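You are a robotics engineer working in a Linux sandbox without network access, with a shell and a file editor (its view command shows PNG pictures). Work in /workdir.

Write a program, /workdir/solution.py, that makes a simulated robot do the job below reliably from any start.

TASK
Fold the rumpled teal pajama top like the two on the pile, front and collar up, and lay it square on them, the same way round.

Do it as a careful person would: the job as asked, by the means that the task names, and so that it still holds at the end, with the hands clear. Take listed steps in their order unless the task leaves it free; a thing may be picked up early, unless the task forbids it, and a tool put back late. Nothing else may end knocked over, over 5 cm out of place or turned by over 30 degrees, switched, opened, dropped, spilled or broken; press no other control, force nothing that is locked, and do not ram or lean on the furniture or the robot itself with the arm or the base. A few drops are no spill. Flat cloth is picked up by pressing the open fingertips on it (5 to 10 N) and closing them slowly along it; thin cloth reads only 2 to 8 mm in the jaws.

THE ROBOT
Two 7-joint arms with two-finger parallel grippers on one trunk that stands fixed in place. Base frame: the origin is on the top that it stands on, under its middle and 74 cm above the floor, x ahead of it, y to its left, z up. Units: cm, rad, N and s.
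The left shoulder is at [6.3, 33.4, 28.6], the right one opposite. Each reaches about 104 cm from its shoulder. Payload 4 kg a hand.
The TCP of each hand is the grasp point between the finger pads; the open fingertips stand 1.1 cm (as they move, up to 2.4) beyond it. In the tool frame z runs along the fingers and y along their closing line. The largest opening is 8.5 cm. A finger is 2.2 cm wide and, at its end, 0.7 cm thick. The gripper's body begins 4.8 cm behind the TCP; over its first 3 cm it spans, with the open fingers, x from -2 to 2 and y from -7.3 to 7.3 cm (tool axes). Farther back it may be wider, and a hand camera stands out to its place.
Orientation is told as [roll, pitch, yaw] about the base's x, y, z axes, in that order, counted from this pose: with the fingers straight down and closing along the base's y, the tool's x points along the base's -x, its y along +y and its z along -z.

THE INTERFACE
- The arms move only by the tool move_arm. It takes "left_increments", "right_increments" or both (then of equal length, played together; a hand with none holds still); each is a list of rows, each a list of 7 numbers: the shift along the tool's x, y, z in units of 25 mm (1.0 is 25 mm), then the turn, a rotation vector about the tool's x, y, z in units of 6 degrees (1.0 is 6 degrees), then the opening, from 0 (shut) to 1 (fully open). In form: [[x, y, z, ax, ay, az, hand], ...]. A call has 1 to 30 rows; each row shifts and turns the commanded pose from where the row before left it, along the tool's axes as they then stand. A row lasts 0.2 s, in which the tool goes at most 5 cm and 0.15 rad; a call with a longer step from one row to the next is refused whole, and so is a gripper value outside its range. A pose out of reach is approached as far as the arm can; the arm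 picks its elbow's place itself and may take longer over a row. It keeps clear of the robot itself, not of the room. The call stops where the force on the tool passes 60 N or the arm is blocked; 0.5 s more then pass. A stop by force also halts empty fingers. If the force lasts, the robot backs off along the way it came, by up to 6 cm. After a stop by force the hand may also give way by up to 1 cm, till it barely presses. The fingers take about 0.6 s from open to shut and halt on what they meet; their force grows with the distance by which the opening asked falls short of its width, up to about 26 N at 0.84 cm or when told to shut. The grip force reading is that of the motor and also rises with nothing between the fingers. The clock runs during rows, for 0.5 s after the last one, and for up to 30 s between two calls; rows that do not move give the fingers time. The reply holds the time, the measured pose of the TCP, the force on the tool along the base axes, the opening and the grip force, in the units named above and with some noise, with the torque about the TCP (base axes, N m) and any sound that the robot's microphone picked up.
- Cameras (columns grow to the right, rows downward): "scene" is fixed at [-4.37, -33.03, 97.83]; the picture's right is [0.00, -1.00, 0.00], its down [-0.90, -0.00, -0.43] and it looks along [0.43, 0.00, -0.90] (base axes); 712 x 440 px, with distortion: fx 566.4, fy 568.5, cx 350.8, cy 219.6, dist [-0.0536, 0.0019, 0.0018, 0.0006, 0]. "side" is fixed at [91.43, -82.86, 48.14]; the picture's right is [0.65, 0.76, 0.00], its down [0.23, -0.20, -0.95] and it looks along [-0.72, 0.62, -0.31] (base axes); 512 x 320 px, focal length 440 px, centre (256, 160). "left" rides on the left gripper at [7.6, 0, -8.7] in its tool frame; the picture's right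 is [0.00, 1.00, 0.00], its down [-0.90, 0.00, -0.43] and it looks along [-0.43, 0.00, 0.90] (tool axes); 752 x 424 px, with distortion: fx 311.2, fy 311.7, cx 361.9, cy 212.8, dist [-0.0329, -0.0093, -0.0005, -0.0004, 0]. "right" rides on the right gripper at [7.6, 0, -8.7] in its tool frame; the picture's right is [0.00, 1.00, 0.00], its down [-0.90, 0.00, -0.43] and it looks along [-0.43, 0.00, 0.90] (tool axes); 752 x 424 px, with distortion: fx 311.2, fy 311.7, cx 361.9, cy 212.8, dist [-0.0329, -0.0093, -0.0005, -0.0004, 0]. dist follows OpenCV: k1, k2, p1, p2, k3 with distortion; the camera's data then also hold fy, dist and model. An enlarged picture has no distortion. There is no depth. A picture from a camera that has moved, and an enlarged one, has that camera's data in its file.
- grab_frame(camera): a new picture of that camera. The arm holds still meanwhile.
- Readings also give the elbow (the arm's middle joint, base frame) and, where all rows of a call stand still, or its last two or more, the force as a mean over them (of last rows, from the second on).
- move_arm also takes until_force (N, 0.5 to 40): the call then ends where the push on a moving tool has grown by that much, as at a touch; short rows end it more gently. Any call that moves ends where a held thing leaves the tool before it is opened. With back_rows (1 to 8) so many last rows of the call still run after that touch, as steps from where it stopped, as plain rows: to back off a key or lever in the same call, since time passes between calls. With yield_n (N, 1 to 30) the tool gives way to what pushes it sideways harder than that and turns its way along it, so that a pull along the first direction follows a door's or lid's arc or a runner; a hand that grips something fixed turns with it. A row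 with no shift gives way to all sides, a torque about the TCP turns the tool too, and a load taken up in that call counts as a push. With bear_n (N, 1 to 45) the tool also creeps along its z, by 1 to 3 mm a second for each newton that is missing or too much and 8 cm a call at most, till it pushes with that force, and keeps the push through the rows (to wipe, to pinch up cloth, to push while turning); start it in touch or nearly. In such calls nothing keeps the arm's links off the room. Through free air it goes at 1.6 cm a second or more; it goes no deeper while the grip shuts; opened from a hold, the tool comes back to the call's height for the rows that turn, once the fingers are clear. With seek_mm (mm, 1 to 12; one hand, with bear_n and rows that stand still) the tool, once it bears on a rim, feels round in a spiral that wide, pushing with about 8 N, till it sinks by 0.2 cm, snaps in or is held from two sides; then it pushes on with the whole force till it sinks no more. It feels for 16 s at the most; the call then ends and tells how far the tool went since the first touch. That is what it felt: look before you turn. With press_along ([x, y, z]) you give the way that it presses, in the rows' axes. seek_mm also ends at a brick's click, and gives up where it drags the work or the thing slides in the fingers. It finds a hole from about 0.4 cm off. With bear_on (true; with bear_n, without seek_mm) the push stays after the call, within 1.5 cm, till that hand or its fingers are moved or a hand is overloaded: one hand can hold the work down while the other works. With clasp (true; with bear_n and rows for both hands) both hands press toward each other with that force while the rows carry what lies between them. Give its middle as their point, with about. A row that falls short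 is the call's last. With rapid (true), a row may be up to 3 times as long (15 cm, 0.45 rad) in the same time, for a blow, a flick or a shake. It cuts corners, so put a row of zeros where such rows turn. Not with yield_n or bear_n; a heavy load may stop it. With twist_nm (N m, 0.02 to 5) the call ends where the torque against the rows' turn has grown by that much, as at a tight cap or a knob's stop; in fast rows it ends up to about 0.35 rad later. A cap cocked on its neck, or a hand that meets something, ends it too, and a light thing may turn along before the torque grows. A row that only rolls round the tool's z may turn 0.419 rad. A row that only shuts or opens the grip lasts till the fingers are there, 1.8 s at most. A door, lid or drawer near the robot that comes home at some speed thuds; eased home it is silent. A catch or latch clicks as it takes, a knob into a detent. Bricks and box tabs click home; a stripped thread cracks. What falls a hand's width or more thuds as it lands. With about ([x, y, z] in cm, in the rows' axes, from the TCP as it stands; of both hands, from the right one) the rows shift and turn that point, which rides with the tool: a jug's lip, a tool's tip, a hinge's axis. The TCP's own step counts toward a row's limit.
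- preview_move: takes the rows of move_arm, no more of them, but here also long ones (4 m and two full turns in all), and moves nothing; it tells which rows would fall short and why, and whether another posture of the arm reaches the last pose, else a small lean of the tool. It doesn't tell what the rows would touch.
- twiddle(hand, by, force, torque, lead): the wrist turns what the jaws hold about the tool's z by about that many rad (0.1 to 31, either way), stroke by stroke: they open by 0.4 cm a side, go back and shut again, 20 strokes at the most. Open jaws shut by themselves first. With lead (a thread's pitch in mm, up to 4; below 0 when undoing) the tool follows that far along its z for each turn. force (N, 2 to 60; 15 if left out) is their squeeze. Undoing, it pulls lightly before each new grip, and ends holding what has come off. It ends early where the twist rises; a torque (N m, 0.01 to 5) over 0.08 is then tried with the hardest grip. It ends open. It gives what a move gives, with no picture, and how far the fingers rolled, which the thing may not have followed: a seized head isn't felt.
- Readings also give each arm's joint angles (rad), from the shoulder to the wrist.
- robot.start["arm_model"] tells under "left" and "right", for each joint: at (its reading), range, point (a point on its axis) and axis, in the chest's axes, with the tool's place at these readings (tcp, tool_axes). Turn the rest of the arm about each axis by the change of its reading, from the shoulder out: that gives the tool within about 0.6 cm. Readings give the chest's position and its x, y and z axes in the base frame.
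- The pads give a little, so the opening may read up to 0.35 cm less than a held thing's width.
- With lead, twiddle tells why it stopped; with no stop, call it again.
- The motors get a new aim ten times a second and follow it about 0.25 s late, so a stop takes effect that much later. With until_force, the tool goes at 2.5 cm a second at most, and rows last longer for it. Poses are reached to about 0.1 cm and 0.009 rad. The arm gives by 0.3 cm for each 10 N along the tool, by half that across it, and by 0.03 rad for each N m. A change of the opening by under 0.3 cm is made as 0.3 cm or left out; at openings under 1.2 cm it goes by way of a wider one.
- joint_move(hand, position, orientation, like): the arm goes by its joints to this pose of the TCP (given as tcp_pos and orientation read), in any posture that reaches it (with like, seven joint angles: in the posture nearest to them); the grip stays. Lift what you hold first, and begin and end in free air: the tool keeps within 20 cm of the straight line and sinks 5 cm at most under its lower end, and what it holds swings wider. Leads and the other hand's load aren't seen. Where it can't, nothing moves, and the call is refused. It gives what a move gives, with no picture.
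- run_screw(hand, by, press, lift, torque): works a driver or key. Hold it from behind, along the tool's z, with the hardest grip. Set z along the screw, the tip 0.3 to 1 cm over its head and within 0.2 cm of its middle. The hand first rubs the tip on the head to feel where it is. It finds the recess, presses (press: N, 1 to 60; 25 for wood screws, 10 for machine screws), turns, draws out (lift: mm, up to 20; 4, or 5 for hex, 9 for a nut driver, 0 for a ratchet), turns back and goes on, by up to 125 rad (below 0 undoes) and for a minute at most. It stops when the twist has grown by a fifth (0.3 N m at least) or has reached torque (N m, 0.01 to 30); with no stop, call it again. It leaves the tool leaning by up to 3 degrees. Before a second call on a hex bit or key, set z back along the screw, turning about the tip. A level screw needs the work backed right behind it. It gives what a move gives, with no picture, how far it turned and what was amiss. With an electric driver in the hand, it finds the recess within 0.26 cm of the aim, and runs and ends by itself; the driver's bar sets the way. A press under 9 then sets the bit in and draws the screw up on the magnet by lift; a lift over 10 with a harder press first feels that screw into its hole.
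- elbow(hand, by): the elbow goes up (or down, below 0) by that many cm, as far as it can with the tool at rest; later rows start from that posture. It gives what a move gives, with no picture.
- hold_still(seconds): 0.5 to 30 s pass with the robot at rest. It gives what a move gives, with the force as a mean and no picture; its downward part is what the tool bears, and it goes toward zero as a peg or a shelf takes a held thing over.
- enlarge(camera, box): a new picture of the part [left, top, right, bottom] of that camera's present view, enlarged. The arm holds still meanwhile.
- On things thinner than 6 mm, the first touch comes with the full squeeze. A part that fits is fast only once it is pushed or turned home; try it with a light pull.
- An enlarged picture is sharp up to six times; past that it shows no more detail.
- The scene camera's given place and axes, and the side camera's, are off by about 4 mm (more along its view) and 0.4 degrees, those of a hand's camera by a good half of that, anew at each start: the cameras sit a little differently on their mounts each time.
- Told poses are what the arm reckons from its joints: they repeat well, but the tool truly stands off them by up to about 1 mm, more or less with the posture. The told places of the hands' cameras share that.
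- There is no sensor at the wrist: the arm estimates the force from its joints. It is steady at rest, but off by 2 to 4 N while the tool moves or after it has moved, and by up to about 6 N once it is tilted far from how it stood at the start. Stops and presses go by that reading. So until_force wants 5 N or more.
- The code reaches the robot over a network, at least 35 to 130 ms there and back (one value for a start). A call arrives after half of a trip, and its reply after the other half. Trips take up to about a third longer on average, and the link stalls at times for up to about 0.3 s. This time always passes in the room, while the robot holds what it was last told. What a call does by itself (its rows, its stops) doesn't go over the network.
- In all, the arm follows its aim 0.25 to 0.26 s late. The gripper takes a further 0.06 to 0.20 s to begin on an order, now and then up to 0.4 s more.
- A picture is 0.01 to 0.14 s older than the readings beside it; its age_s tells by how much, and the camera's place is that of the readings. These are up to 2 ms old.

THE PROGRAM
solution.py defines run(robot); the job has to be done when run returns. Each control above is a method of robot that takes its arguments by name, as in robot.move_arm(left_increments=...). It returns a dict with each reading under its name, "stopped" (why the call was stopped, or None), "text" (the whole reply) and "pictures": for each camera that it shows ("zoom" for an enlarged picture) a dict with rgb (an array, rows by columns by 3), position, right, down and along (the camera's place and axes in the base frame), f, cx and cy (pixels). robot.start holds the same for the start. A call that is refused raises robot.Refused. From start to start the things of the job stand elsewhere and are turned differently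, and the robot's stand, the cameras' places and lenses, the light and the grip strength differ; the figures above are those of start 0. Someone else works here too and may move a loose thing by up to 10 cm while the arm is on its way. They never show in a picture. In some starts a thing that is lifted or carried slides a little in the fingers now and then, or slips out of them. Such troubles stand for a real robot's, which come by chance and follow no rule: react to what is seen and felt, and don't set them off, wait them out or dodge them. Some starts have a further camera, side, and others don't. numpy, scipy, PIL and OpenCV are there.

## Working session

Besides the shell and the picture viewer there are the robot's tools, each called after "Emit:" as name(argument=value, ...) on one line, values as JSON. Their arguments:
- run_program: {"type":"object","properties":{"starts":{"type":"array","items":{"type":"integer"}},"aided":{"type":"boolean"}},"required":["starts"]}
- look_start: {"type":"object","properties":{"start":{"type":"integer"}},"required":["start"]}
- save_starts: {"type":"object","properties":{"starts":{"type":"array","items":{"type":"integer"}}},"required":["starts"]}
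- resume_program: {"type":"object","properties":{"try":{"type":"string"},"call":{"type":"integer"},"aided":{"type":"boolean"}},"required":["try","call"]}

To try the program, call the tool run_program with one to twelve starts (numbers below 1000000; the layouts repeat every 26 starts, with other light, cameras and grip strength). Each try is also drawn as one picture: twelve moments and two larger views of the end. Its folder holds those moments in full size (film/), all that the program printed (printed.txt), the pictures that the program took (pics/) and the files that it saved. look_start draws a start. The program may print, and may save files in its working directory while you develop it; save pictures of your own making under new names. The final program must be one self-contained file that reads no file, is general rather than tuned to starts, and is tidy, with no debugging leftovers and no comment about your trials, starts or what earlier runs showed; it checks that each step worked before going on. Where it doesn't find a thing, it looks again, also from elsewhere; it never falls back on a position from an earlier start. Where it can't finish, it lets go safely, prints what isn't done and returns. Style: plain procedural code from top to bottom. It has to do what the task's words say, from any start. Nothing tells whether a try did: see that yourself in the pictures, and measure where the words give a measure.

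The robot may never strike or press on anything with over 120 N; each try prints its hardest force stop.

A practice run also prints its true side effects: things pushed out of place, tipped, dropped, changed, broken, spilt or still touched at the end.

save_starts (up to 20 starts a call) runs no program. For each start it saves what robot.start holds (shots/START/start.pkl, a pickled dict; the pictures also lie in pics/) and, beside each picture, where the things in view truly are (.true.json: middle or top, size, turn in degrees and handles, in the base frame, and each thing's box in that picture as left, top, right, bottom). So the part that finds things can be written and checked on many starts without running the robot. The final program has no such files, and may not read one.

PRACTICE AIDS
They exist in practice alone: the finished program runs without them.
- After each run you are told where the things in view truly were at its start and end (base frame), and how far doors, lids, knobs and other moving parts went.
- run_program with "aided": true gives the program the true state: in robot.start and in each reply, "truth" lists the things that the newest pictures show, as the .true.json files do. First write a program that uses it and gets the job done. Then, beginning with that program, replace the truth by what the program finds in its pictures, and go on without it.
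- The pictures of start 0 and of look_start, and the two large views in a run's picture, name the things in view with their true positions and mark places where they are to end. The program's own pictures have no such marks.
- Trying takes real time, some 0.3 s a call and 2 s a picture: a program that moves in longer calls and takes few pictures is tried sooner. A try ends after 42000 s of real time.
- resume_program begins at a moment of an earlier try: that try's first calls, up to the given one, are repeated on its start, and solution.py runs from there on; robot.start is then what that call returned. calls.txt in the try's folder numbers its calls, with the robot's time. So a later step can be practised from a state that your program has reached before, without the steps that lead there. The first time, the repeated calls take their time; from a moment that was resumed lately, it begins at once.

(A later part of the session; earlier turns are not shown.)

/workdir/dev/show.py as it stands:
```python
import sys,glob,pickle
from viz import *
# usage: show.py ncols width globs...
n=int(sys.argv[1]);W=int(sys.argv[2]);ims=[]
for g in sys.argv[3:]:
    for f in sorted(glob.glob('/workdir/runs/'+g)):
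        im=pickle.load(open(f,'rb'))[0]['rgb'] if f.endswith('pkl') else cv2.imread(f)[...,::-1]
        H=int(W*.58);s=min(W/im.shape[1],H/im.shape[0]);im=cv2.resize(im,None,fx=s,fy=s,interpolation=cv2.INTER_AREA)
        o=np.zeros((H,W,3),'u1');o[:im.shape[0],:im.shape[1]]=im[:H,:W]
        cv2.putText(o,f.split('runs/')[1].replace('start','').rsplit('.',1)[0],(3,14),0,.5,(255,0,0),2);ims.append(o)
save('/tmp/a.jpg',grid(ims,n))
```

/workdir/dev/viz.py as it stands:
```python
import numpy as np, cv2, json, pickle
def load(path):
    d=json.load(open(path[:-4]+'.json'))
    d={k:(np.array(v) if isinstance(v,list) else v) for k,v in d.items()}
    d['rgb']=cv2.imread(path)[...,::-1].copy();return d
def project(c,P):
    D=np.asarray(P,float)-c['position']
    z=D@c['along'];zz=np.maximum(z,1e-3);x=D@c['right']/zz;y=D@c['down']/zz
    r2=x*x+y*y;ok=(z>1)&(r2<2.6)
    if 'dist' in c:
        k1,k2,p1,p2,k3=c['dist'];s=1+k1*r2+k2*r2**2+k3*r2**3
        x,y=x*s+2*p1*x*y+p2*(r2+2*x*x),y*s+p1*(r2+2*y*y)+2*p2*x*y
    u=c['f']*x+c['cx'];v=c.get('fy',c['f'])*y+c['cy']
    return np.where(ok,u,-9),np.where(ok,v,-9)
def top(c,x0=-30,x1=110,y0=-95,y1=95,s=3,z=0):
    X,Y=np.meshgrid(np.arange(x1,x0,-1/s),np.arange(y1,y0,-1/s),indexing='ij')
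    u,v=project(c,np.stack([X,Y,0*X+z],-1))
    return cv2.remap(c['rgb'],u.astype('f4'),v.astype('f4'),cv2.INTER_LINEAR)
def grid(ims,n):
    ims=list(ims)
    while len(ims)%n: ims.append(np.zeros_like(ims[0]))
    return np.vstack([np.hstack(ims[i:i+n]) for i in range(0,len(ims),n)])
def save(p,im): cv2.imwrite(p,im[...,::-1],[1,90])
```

View /tmp/a.jpg

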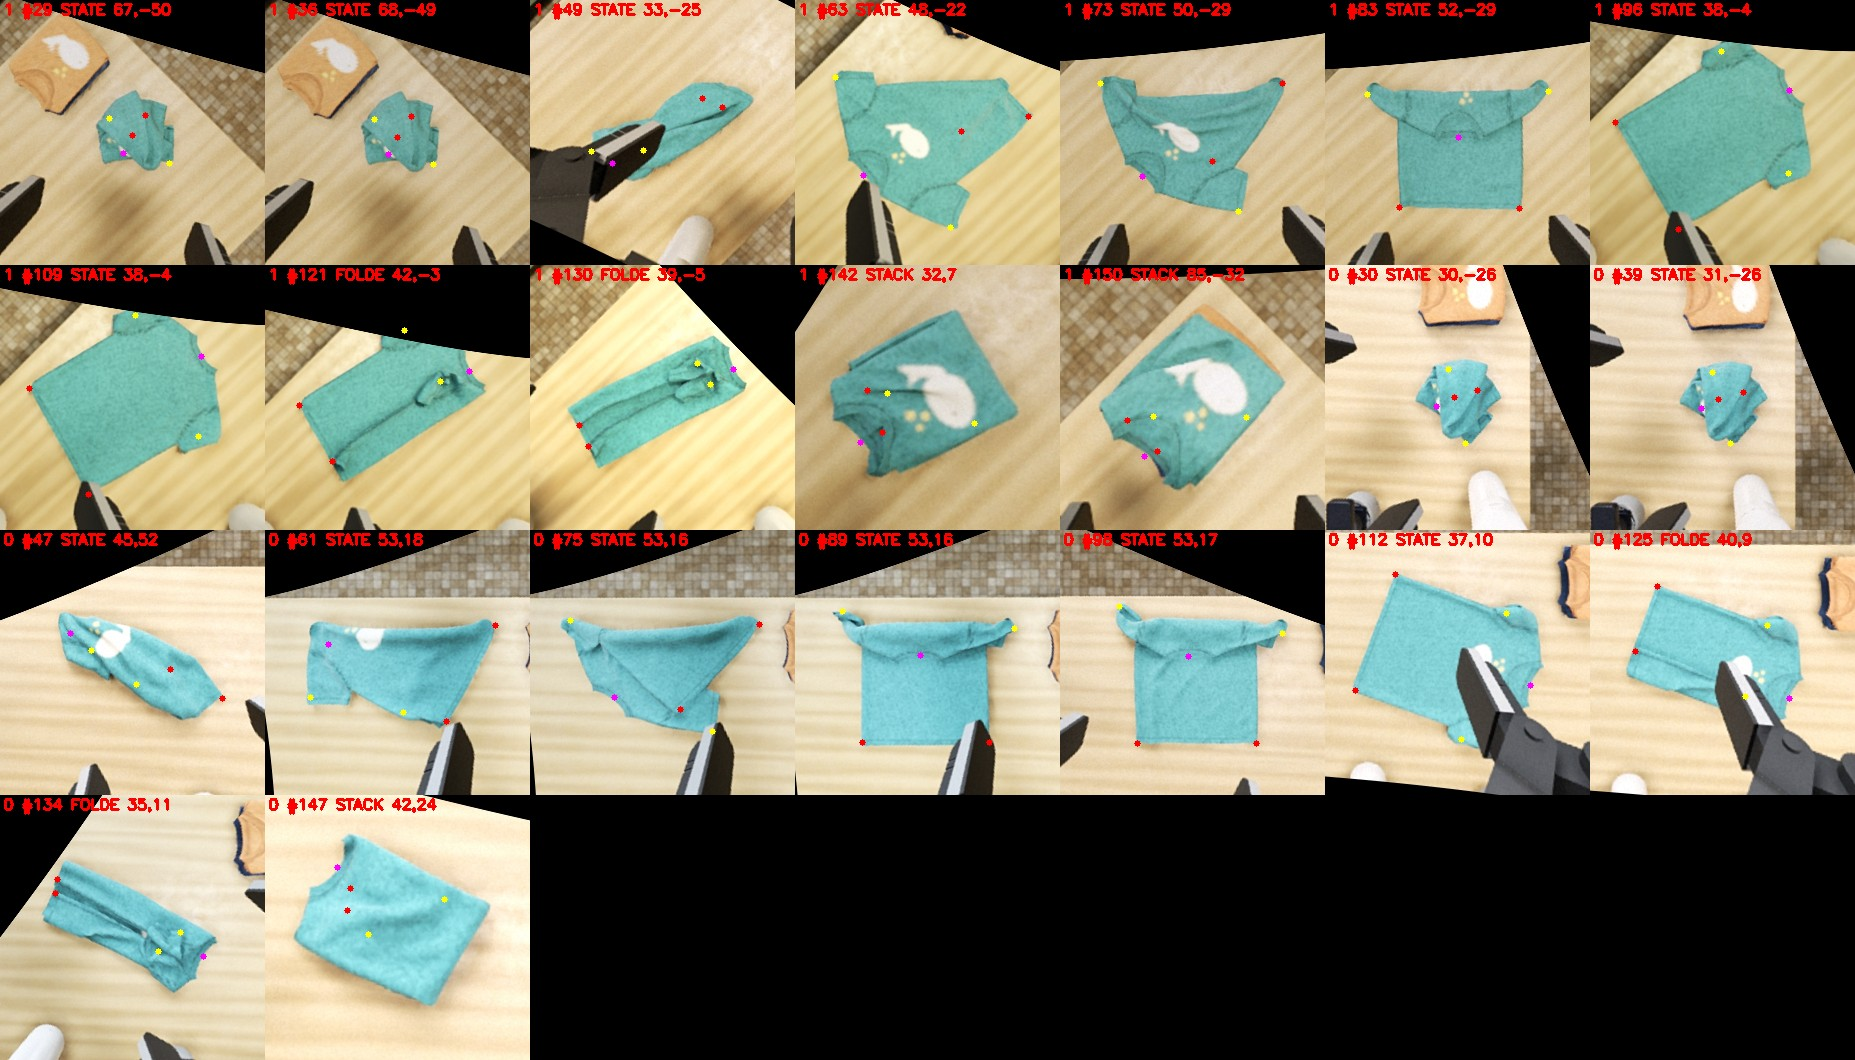

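```bash
cd /workdir/runs; cat > /workdir/dev/notes.sh <<'E'
#!/bin/bash
grep -E "${2:->>|REFUSED|!}" /workdir/runs/$1/log.txt | sed -E "s/\{'name'.*'centre': (\[[^]]*\]).*'yaw': ([-0-9.]*).*/pile \1 \2/; s/array//g; s/np.float64//g; s/([0-9]\.[0-9]{2})[0-9]+/\1/g; s/[()']//g; s/  +/ /g" | cut -c1-200
E
chmod +x /workdir/dev/notes.sh; for s in 4 15; do echo == $s; ../dev/notes.sh 020_start$s | grep -v '>> ends\|>> corner'; done; sed -n '/^#30 /,/^#36 /p' 020_start1/log.txt | cut -c1-200 | grep -v '>>'; sed -n '/^#31 /,/^#37 /p' 020_start0/log.txt | cut -c1-200 | grep -v '>>'
```

```text
== 4
>> pile [53. 29.] [ 56.68 28.08 181.61] pile [56.4, 27.7, 3.1] 91.0
>> STATE area 319.33 hem None
>> lay {left: [54.66, -9.66], [-0.52, 0.85]} [ 48. -29. 110.] {left: 0} 52 turn -11.73
>> STATE area 603.0 hem None
>> lay {left: [25.33, 12.33], [ 0.76, -0.64], right: [ 48. , -29.66], [-0.40, 0.91]} [ 63. -8. -180.] {left: 22.0, right: -22.0} 36 turn -27.35
>> STATE area 590.44 hem None
>> lay {left: [26.33, 11.33], [ 0.80, -0.59], right: [ 48. , -27.66], [-0.61, 0.78 ]} [ 66. -8. -180.] {left: 21.30, right: -21.30} 36 turn -26.89
>> STATE area 1034.44 hem [35.8 -5.67 -1.72] misfit 0.23 4.0 reach -21.97 23.11 print False work 16.33
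>> hem option left, right 1 0.0 2.96 [ 24. -18. 20.]
>> hem option right, left 1 3.53 2.76 [ 50. -26. 110.]
>> lay {left: [36.20, 7.92], [ 0.99, -0.03], right: [ 35.49, -19.26], [ 0.99, -0.03]} [ 24. -18. 20.] {left: -13.87, right: 13.87} 43 turn 21.51
>> STATE area 1404.22 hem [ 22.12 -18.33 20.57] misfit 0.15 0.88 reach -19.76 20.15 print False work 2.71
>> side 1 13.4 2.2 17.02 30.03 -27.6
REFUSED joint_move it found no way there; nothing moved
 ! left hand out of reach, approached as far as the arm can: row 28 row 28: the arm would meet the other arm; short by 0.8 cm and 0.03 rad
 ! left hand out of reach, approached as far as the arm can: row 1 row 1: the arm would meet the other arm; short by 3.1 cm and 0.05 rad
 ! left hand out of reach, approached as far as the arm can: row 5 row 5: the arm would meet the other arm; short by 2.5 cm and 0.0 rad
>> FOLDED [] [ 22.33 -18.21 20.24] 0.25
>> side 1 13.4 2.2 17.03 30.27 -27.42
REFUSED joint_move it found no way there; nothing moved
 ! left hand out of reach, approached as far as the arm can: row 28 row 28: the arm would meet the other arm; short by 1.0 cm and 0.03 rad
 ! left hand out of reach, approached as far as the arm can: row 1 row 1: the arm would meet the other arm; short by 3.1 cm and 0.07 rad
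 ! left hand out of reach, approached as far as the arm can: row 5 row 5: the arm would meet the other arm; short by 2.4 cm and 0.0 rad
>> FOLDED [] [ 22.34 -18.19 20.2 ] 0.26
>> side 1 13.4 2.2 17.02 30.27 -27.39
REFUSED joint_move it found no way there; nothing moved
 ! left hand out of reach, approached as far as the arm can: row 28 row 28: the arm would meet the other arm; short by 1.0 cm and 0.03 rad
 ! left hand out of reach, approached as far as the arm can: row 1 row 1: the arm would meet the other arm; short by 3.1 cm and 0.07 rad
 ! left hand out of reach, approached as far as the arm can: row 5 row 5: the arm would meet the other arm; short by 2.4 cm and 0.0 rad
>> FOLDED [] [ 22.31 -18.22 20.31] 0.25
>> side 1 13.4 2.2 17.06 30.27 -27.5
REFUSED joint_move it found no way there; nothing moved
 ! left hand out of reach, approached as far as the arm can: row 28 row 28: the arm would meet the other arm; short by 1.1 cm and 0.03 rad
 ! left hand out of reach, approached as far as the arm can: row 1 row 1: the arm would meet the other arm; short by 3.1 cm and 0.07 rad
 ! left hand out of reach, approached as far as the arm can: row 5 row 5: the arm would meet the other arm; short by 2.4 cm and 0.0 rad
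>> FOLDED [] [ 22.38 -18.2 20.24] 0.26
>> side 1 13.4 2.2 17.02 30.22 -27.43
REFUSED joint_move it found no way there; nothing moved
 ! left hand out of reach, approached as far as the arm can: row 28 row 28: the arm would meet the other arm; short by 1.0 cm and 0.03 rad
 ! left hand out of reach, approached as far as the arm can: row 1 row 1: the arm would meet the other arm; short by 3.1 cm and 0.07 rad
 ! left hand out of reach, approached as far as the arm can: row 5 row 5: the arm would meet the other arm; short by 2.4 cm and 0.0 rad
>> FOLDED [] [ 22.34 -18.2 20.23] 0.27
>> side 1 13.4 2.2 17.07 30.32 -29.08
REFUSED joint_move it found no way there; nothing moved
 ! left hand out of reach, approached as far as the arm can: row 28 row 28: the arm would meet the other arm; short by 1.1 cm and 0.03 rad
 ! left hand out of reach, approached as far as the arm can: row 1 row 1: the arm would meet the other arm; short by 3.2 cm and 0.07 rad
 ! left hand out of reach, approached as far as the arm can: row 5 row 5: the arm would meet the other arm; short by 2.4 cm and 0.0 rad
>> FOLDED [] [ 22.34 -18.2 20.2 ] 0.25
>> side 1 13.4 2.2 17.05 30.33 -29.06
REFUSED joint_move it found no way there; nothing moved
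 ! left hand out of reach, approached as far as the arm can: row 28 row 28: the arm would meet the other arm; short by 1.1 cm and 0.03 rad
 ! left hand out of reach, approached as far as the arm can: row 1 row 1: the arm would meet the other arm; short by 3.1 cm and 0.07 rad
 ! left hand out of reach, approached as far as the arm can: row 5 row 5: the arm would meet the other arm; short by 2.5 cm and 0.0 rad
>> FOLDED [] [ 22.34 -18.19 20.2 ] 0.25
== 15
>> pile [35.67 67.33] [ 38.24 69.56 -133.9 ] pile [37.9, 70.1, 3.1] 136.0
>> STATE area 312.44 hem None
>> lay {left: [66. , 62.33], [-0.61, -0.78]} [ 66. 49. -140.] {left: 0} 52 turn -12.07
>> STATE area 512.0 hem None
>> lay {right: [35.66, 20.66], [0.60, 0.79], left: [67. , 49.33], [-0.93, -0.36]} [ 66. 28. 170.] {left: 20.23, right: -20.23} 36 turn 36.84
>> STATE area 1007.0 hem None
>> lay {right: [66.66, 7.33], [-0.64, 0.76], left: [52.66, 52.66], [ 0.53, -0.84]} [ 66. 28. 170.] {left: 22.0, right: -22.0} 36 turn -24.87
>> STATE area 851.78 hem None
>> lay {right: [50. , 6.66], [0.69, 0.71], left: [71. , 50.66], [-0.31, -0.95]} [ 66. 28. 170.] {left: 22.0, right: -22.0} 36 turn 14.85
>> STATE area 653.33 hem None
>> lay {left: [46.66, 33.33], [ 0.99, -0.08]} [ 66. 49. -140.] {left: 0} 52 turn 44.82
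>> STATE area 556.0 hem None
>> lay {right: [25.66, 21. ], [0.87, 0.48 ], left: [66., 49.], [-0.78 , -0.61]} [ 63. 31. -180.] {left: 22.0, right: -22.0} 36 turn 55.08
>> STATE area 712.33 hem None
>> lay {left: [60.66, 54. ], [ 0.03, -0.99], right: [47.66, 14.66], [0.62, 0.78 ]} [ 66. 28. 170.] {left: 19.71, right: -19.71} 36 turn 8.31
>> STATE area 865.44 hem None
>> lay {right: [41.33, 11. ], [0.54, 0.83], left: [73.33, 47.66], [-0.66, -0.74]} [ 66. 28. 170.] {left: 22.0, right: -22.0} 36 turn 31.56
>> STATE area 624.89 hem None
>> lay {left: [70.66, 50.33], [-0.45, -0.88], right: [45. , 18.66], [0.87, 0.47]} [ 63. 25. 170.] {left: 19.38, right: -19.38} 36 turn 28.28
>> STATE area 469.67 hem None
>> lay {right: [40.66, 5.66], [0.70, 0.70], left: [67.33, 45. ], [-0.64, -0.76]} [ 66. 28. 170.] {left: 22.0, right: -22.0} 36 turn 23.11
>> STATE area 483.22 hem None
>> lay {right: [54.66, 5.33], [0.60, 0.79], left: [72.33, 49.33], [-0.76, -0.64]} [ 66. 28. 170.] {left: 22.0, right: -22.0} 36 turn 9.3
>> STATE area 795.22 hem None
>> lay {right: [62.33, 5.33], [-0.72, 0.68], left: [41., 45.], [ 0.71, -0.69]} [ 66. 28. 170.] {left: 21.51, right: -21.51} 36 turn -36.0
>> STATE area 787.33 hem None
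>> lay {right: [54., 7.], [0.34, 0.93], left: [71.66, 49. ], [-0.52, -0.85]} [ 66. 28. 170.] {left: 21.78, right: -21.78} 36 turn 12.42
>> STATE area 753.78 hem None
>> lay {left: [73.33, 49. ], [-0.55, -0.83], right: [54.33, 8.33], [0.67, 0.74]} [ 66. 28. 170.] {left: 21.44, right: -21.44} 36 turn 13.38
>> STATE area 537.0 hem None
>> lay {right: [47.33, 7.33], [0.69, 0.71], left: [71.66, 49. ], [-0.65, -0.75]} [ 66. 28. 170.] {left: 22.0, right: -22.0} 36 turn 18.83
>> STATE area 431.22 hem None
>> lay {left: [61.33, 3.66], [0.20, 0.97]} [ 66. 49. -140.] {left: 0} 52 turn -38.32
#30 joint_move t=60.4 (+2.8, 0 rows) real 2s 
     r [60.87, -59.9, 15.35] [  0.   0. 146.] F [0.2, -3.2, 0.0] gap 8.51 0.1 q [-0.4  0.8  0.1  1.1 -0.1  1.2 -0.1]
#31 move_arm t=62.2 (+1.8, 6 rows) real 8s 
     r [60.96, -59.9, 2.79] [ -0.   0. 146.] F [0.1, -1.9, 8.5] gap 3.28 0.8 q [-0.4  1.   0.1  1.2 -0.1  1.  -0.1]
#32 move_arm t=63.2 (+1.0, 2 rows) real 10s 
     r [61.84, -58.72, 2.9] [  0.   0. 146.] F [-1.8, -3.9, 6.7] gap 0.04 41.2 q [-0.4  1.   0.1  1.2 -0.1  1.  -0.1]
#33 move_arm t=65.0 (+1.8, 6 rows) real 12s 
     r [61.76, -58.53, 15.45] [  0.   0. 146.] F [0.6, -1.8, -1.2] gap 3.56 0.1 q [-0.4  0.8  0.1  1.1 -0.1  1.2 -0.1]
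#34 joint_move t=67.1 (+2.1, 0 rows) real 1s 
     r [62.18, -49.36, 44.75] [ -0.  15. 164.] F [0.0, -2.2, -0.1] gap 3.56 0.0 q [-0.1  0.5  0.4  0.8 -0.2  1.6  0.1]
#35 move_arm t=68.5 (+1.4, 2 rows) real 1s 
     r [62.19, -49.39, 44.7] [ -0.  15. 164.] F [-0.4, -1.9, -0.2] gap 8.47 0.0 q [-0.1  0.5  0.4  0.8 -0.2  1.6  0.1]
#36 pic p09 right [[72.1, -52.7, 0.2], [66.7, -48.9, 0.2], [71.3, -43.2, 0.1], [59.8, -58.2, 0.2]] neck [62.3, -46.7, 0.2] open 0.22 top 6.5
#31 joint_move t=73.2 (+7.8, 0 rows) real 4s 
     l [29.97, 61.67, 34.24] [   0.   15. -130.] F [1.8, -0.6, -0.8] gap 8.51 0.1 q [-0.8 -0.   0.1  1.8  0.   1.1  0. ]
#32 joint_move t=75.7 (+2.5, 0 rows) real 2s 
     r [19.24, -30.85, 15.39] [ -0. -48. 100.] F [2.4, 0.3, 1.4] gap 8.51 0.0 q [-1.1  0.5 -0.2  2.4 -0.4  1.  -0.3]
#33 move_arm t=77.4 (+1.7, 6 rows) real 5s 
     r [19.18, -30.79, 2.77] [ -1. -48. 101.] F [3.3, -0.9, 14.3] gap 3.33 1.1 q [-1.1  0.9 -0.2  2.4 -0.4  0.6 -0.1]
#34 move_arm t=78.4 (+1.0, 2 rows) real 7s 
     r [20.66, -30.38, 2.84] [  0. -48. 100.] F [-0.8, -1.4, 12.4] gap 0.0 20.7 q [-1.   0.9 -0.3  2.4 -0.4  0.6 -0.2]
#35 move_arm t=80.2 (+1.8, 6 rows) real 12s 
     r [20.87, -30.58, 15.54] [ -0. -48. 100.] F [1.1, -1.1, -0.7] gap 3.49 0.1 q [-1.   0.5 -0.3  2.4 -0.4  1.  -0.3]
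#36 joint_move t=82.5 (+2.3, 0 rows) real 2s 
     r [21.61, -66.97, 34.29] [ -0.  15. 115.] F [3.2, -0.1, 1.0] gap 3.49 0.1 q [-1.3 -0.  -0.2  1.8 -0.   1.1  0. ]
#37 joint_move t=88.6 (+6.1, 0 rows) real 4s 
```

```bash
cd /workdir/dev; python3 seq.py 7 265 34 020_start4 020_start15
```

```text
(no output)
```

View /tmp/a.jpg

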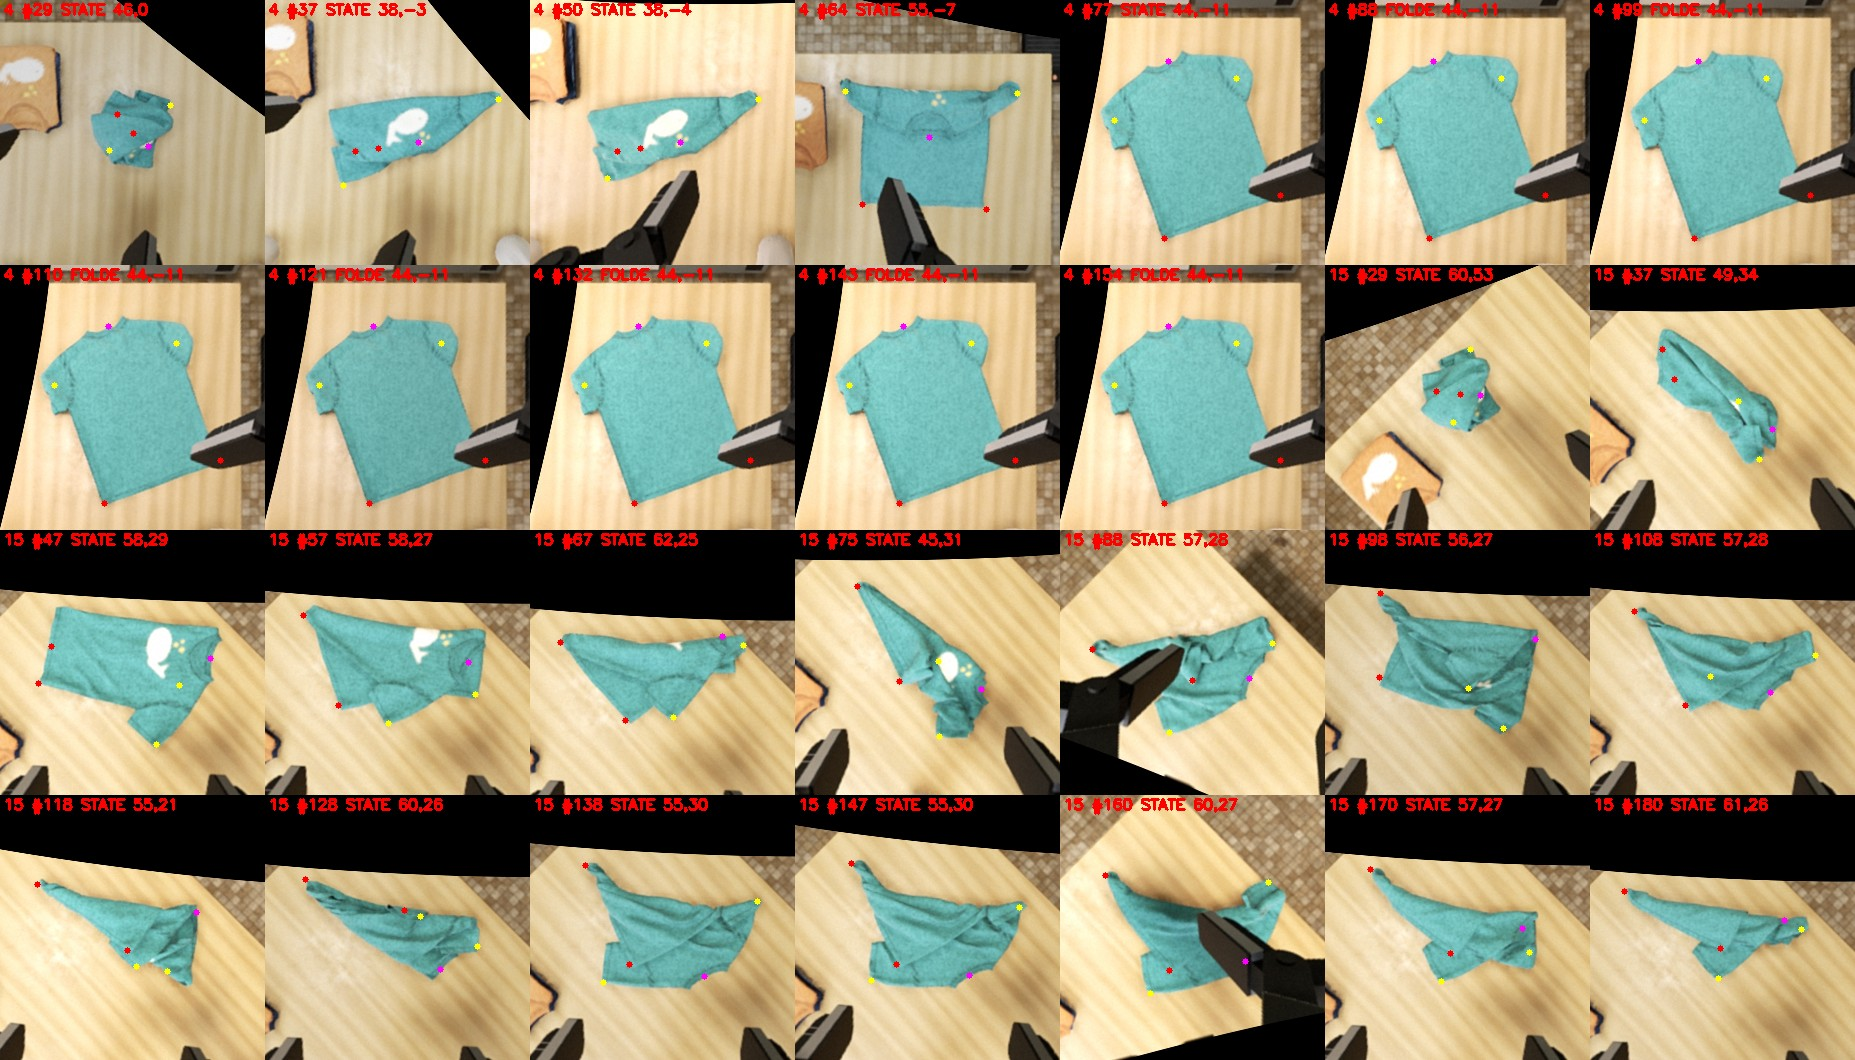

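```bash
cd /workdir/runs; sed -n '/^#78 /,/^#82 /p' 020_start4/log.txt | cut -c1-170; echo; sed -n '/^#143 /,/^#149 /p' 020_start1/log.txt | cut -c1-170; echo; ../dev/notes.sh 019_start18 'STAGE|STACK'; ../dev/notes.sh 018_start18 'STAGE|STACK'; python3 - <<'E'
import pickle,glob
for f in sorted(glob.glob('/workdir/runs/020_start1/p*.pkl'))[-1:]: print(pickle.load(open(f,'rb'))[1])
import json
print([t for t in json.load(open('/workdir/shots/0/pics/000_scene.true.json'))['things'] if t['name'].startswith('folded')])
E
```

```text
#78 joint_move t=214.5 (+4.1, 0 rows) real 3s 
     r [56.42, -25.3, 15.36] [  0.  -0. 173.] F [0.3, 1.1, 0.2] gap 8.5 0.1 q [ 0.2  0.6  0.1  1.5 -0.1  1.  -0.2]
REFUSED joint_move it found no way there; nothing moved
#79 move_arm t=221.0 (+6.5, 29 rows) real 5s 
     l [29.73, -27.44, 16.2] [ 0. -1. 29.] F [0.4, 1.2, -2.1] gap 2.81 0.0 q [ 0.9  1.1 -1.   0.8  0.9  1.6  1.1]
     ! left hand out of reach, approached as far as the arm can: row 28 (row 28: the arm would meet the other arm; short by 0.8 cm and 0.035 rad)
#80 move_arm t=222.8 (+1.8, 6 rows) real 2s 
     l [29.78, -27.86, 15.41] [ 0. -0. 28.] F [0.2, 1.1, -1.4] gap 3.08 0.0 q [ 0.9  1.1 -1.   0.8  0.9  1.6  1.1]
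     r [56.42, -25.23, 12.39] [  0.   0. 173.] F [-0.3, -0.6, 0.7] gap 5.73 0.1 q [ 0.1  0.7 -0.1  1.5  0.1  0.9 -0.3]
     ! left hand out of reach, approached as far as the arm can: row 1 (row 1: the arm would meet the other arm; short by 3.1 cm and 0.052 rad)
#81 move_arm t=224.6 (+1.8, 6 rows) real 1s 
     l [29.75, -27.84, 23.01] [ 0. -0. 28.] F [0.2, 1.4, 0.1] gap 3.47 0.1 q [ 1.   1.1 -1.   0.6  0.8  1.7  1.2]
     r [56.42, -25.23, 22.46] [  0.   0. 173.] F [0.6, 0.6, -0.9] gap 3.51 0.0 q [ 0.1  0.5 -0.1  1.4  0.1  1.2 -0.3]
     ! left hand out of reach, approached as far as the arm can: row 5 (row 5: the arm would meet the other arm; short by 2.5 cm and 0.0 rad)
#82 joint_move t=231.3 (+6.7, 0 rows) real 5s 

#143 joint_move t=393.2 (+2.4, 0 rows) real 1s 
     r [37.1, -0.47, 15.25] [   0.   -0. -151.] F [-0.1, -2.5, 1.3] gap 8.51 0.1 q [ 0.7  0.5 -0.2  1.7  0.1  0.9 -0.4]
#144 move_arm t=395.0 (+1.8, 6 rows) real 9s 
     r [37.12, -0.3, 2.81] [  -1.    0. -151.] F [-1.0, -2.2, 12.3] gap 4.16 2.6 q [ 0.7  0.7 -0.2  1.8  0.2  0.6 -0.5]
#145 move_arm t=396.0 (+1.0, 2 rows) real 11s 
     r [36.38, 1.21, 2.95] [   0.    0. -151.] F [3.1, -6.2, 10.4] gap 0.53 40.8 q [ 0.7  0.7 -0.1  1.8  0.2  0.6 -0.5]
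#146 move_arm t=402.6 (+6.6, 30 rows) real 70s 
     r [84.12, -31.49, 11.2] [  15.   14. -132.] F [-0.7, -0.6, -1.0] gap 0.48 40.8 q [-0.1  1.1 -0.3  0.7  0.3  1.   0.7]
#147 move_arm t=405.4 (+2.8, 11 rows) real 27s 
     r [91.8, -39.36, 19.96] [  27.   23. -128.] F [-1.4, -0.2, -1.6] gap 2.49 0.0 q [-0.2  1.1 -0.3  0.6  0.3  0.9  0.8]
#148 joint_move t=408.2 (+2.8, 0 rows) real 2s 
     r [76.59, -31.09, 34.37] [   0.   19. -178.] F [0.2, -3.2, -1.1] gap 2.49 0.0 q [ 0.1  0.8  0.4  0.6 -0.3  1.4  0.1]
#149 move_arm t=409.8 (+1.6, 2 rows) real 1s 

STACK [ 31.71 -8.22 151.32] [18.99 20.15] expected [ 32. -7.3 151.3] None
STACK [ 63.72 -48.10 134.88] [18.67 20.41] expected [ 65.44 -50.32 136. ] pile [84.2, -30.8, 3.1] 46.0
STAGE 14.60 [0.07 0.06] 3.1 46.0 0
STAGE 8.42 [0.07 0.06] 3.1 46.0 0
STAGE 4.25 [ 0.70 -0.01] 3.1 46.0 0
STAGE 2.14 [2.55 0.23] 3.1 48.0 0
STAGE 0.0 [4.53 0.76] 3.1 50.0 0
STACK [ 83.59 -31.07 132.66] [18.57 19.48] expected [ 84.2 -30.9 136. ] pile [86.8, -27.1, 3.1] 50.0
STACK [ 31.71 -8.23 151.24] [18.95 20.16] expected [ 32. -7.3 151.3]
STACK [ 28.25 0.49 230.85] [18.85 20.25] expected [ 29.14 0.59 241.24]
STACK [ 64.53 -48.83 135.62] [18.54 20.47] expected [ 65.44 -50.32 136. ]
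STACK [ 83.45 -31.25 135.06] [19.26 19.56] expected [ 84.2 -30.9 136. ]
{'name': 'teal pajama top', 'centre': [84.7, -32.1, 5.4], 'corners': [[86.6, -44.9, 5.6], [96.6, -32.8, 5.7], [83.0, -18.8, 5.4], [71.7, -30.2, 4.9]], 'top_z': 7.8, 'own_corners': [[77.4, -27.1, 5.5], [81.7, -22.8, 5.1], [82.3, -26.5, 4.6], [82.2, -39.6, 5.0]], 'lies_open': 0.26, 'neck': [76.7, -25.2, 4.0]}
[{'name': 'folded pajama top', 'centre': [57.7, -26.4, 3.1], 'size': [18.9, 22.9, 2.1], 'yaw': 1.0, 'tilt': 0, 'foot_top_z': [2.1, 4.2], 'box': [256, 97, 371, 177]}, {'name': 'folded pajama top', 'centre': [57.6, -25.6, 1.0], 'size': [18.9, 22.9, 2.1], 'yaw': -1.0, 'tilt': 0, 'foot_top_z': [-0.2, 2.2], 'box': [256, 122, 368, 182]}]
```

```bash
cd /workdir/dev; ls ../runs/020_start1/film; python3 show.py 2 800 '020_start1/film/1[01]*' '020_start1/film/end*' '020_start1/film/*final*' 2>&1|tail -1; python3 - <<'E'
import cv2
im=cv2.imread('/workdir/runs/020_start1/film.png');print(im.shape);h=im.shape[0];cv2.imwrite('/tmp/b.jpg',im[int(h*.55):])
E
```

```text
00_0s.png
01_21s.png
02_52s.png
03_68s.png
04_88s.png
05_115s.png
06_152s.png
07_181s.png
08_226s.png
09_278s.png
10_352s.png
11_410s.png
(1000, 1280, 3)
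```

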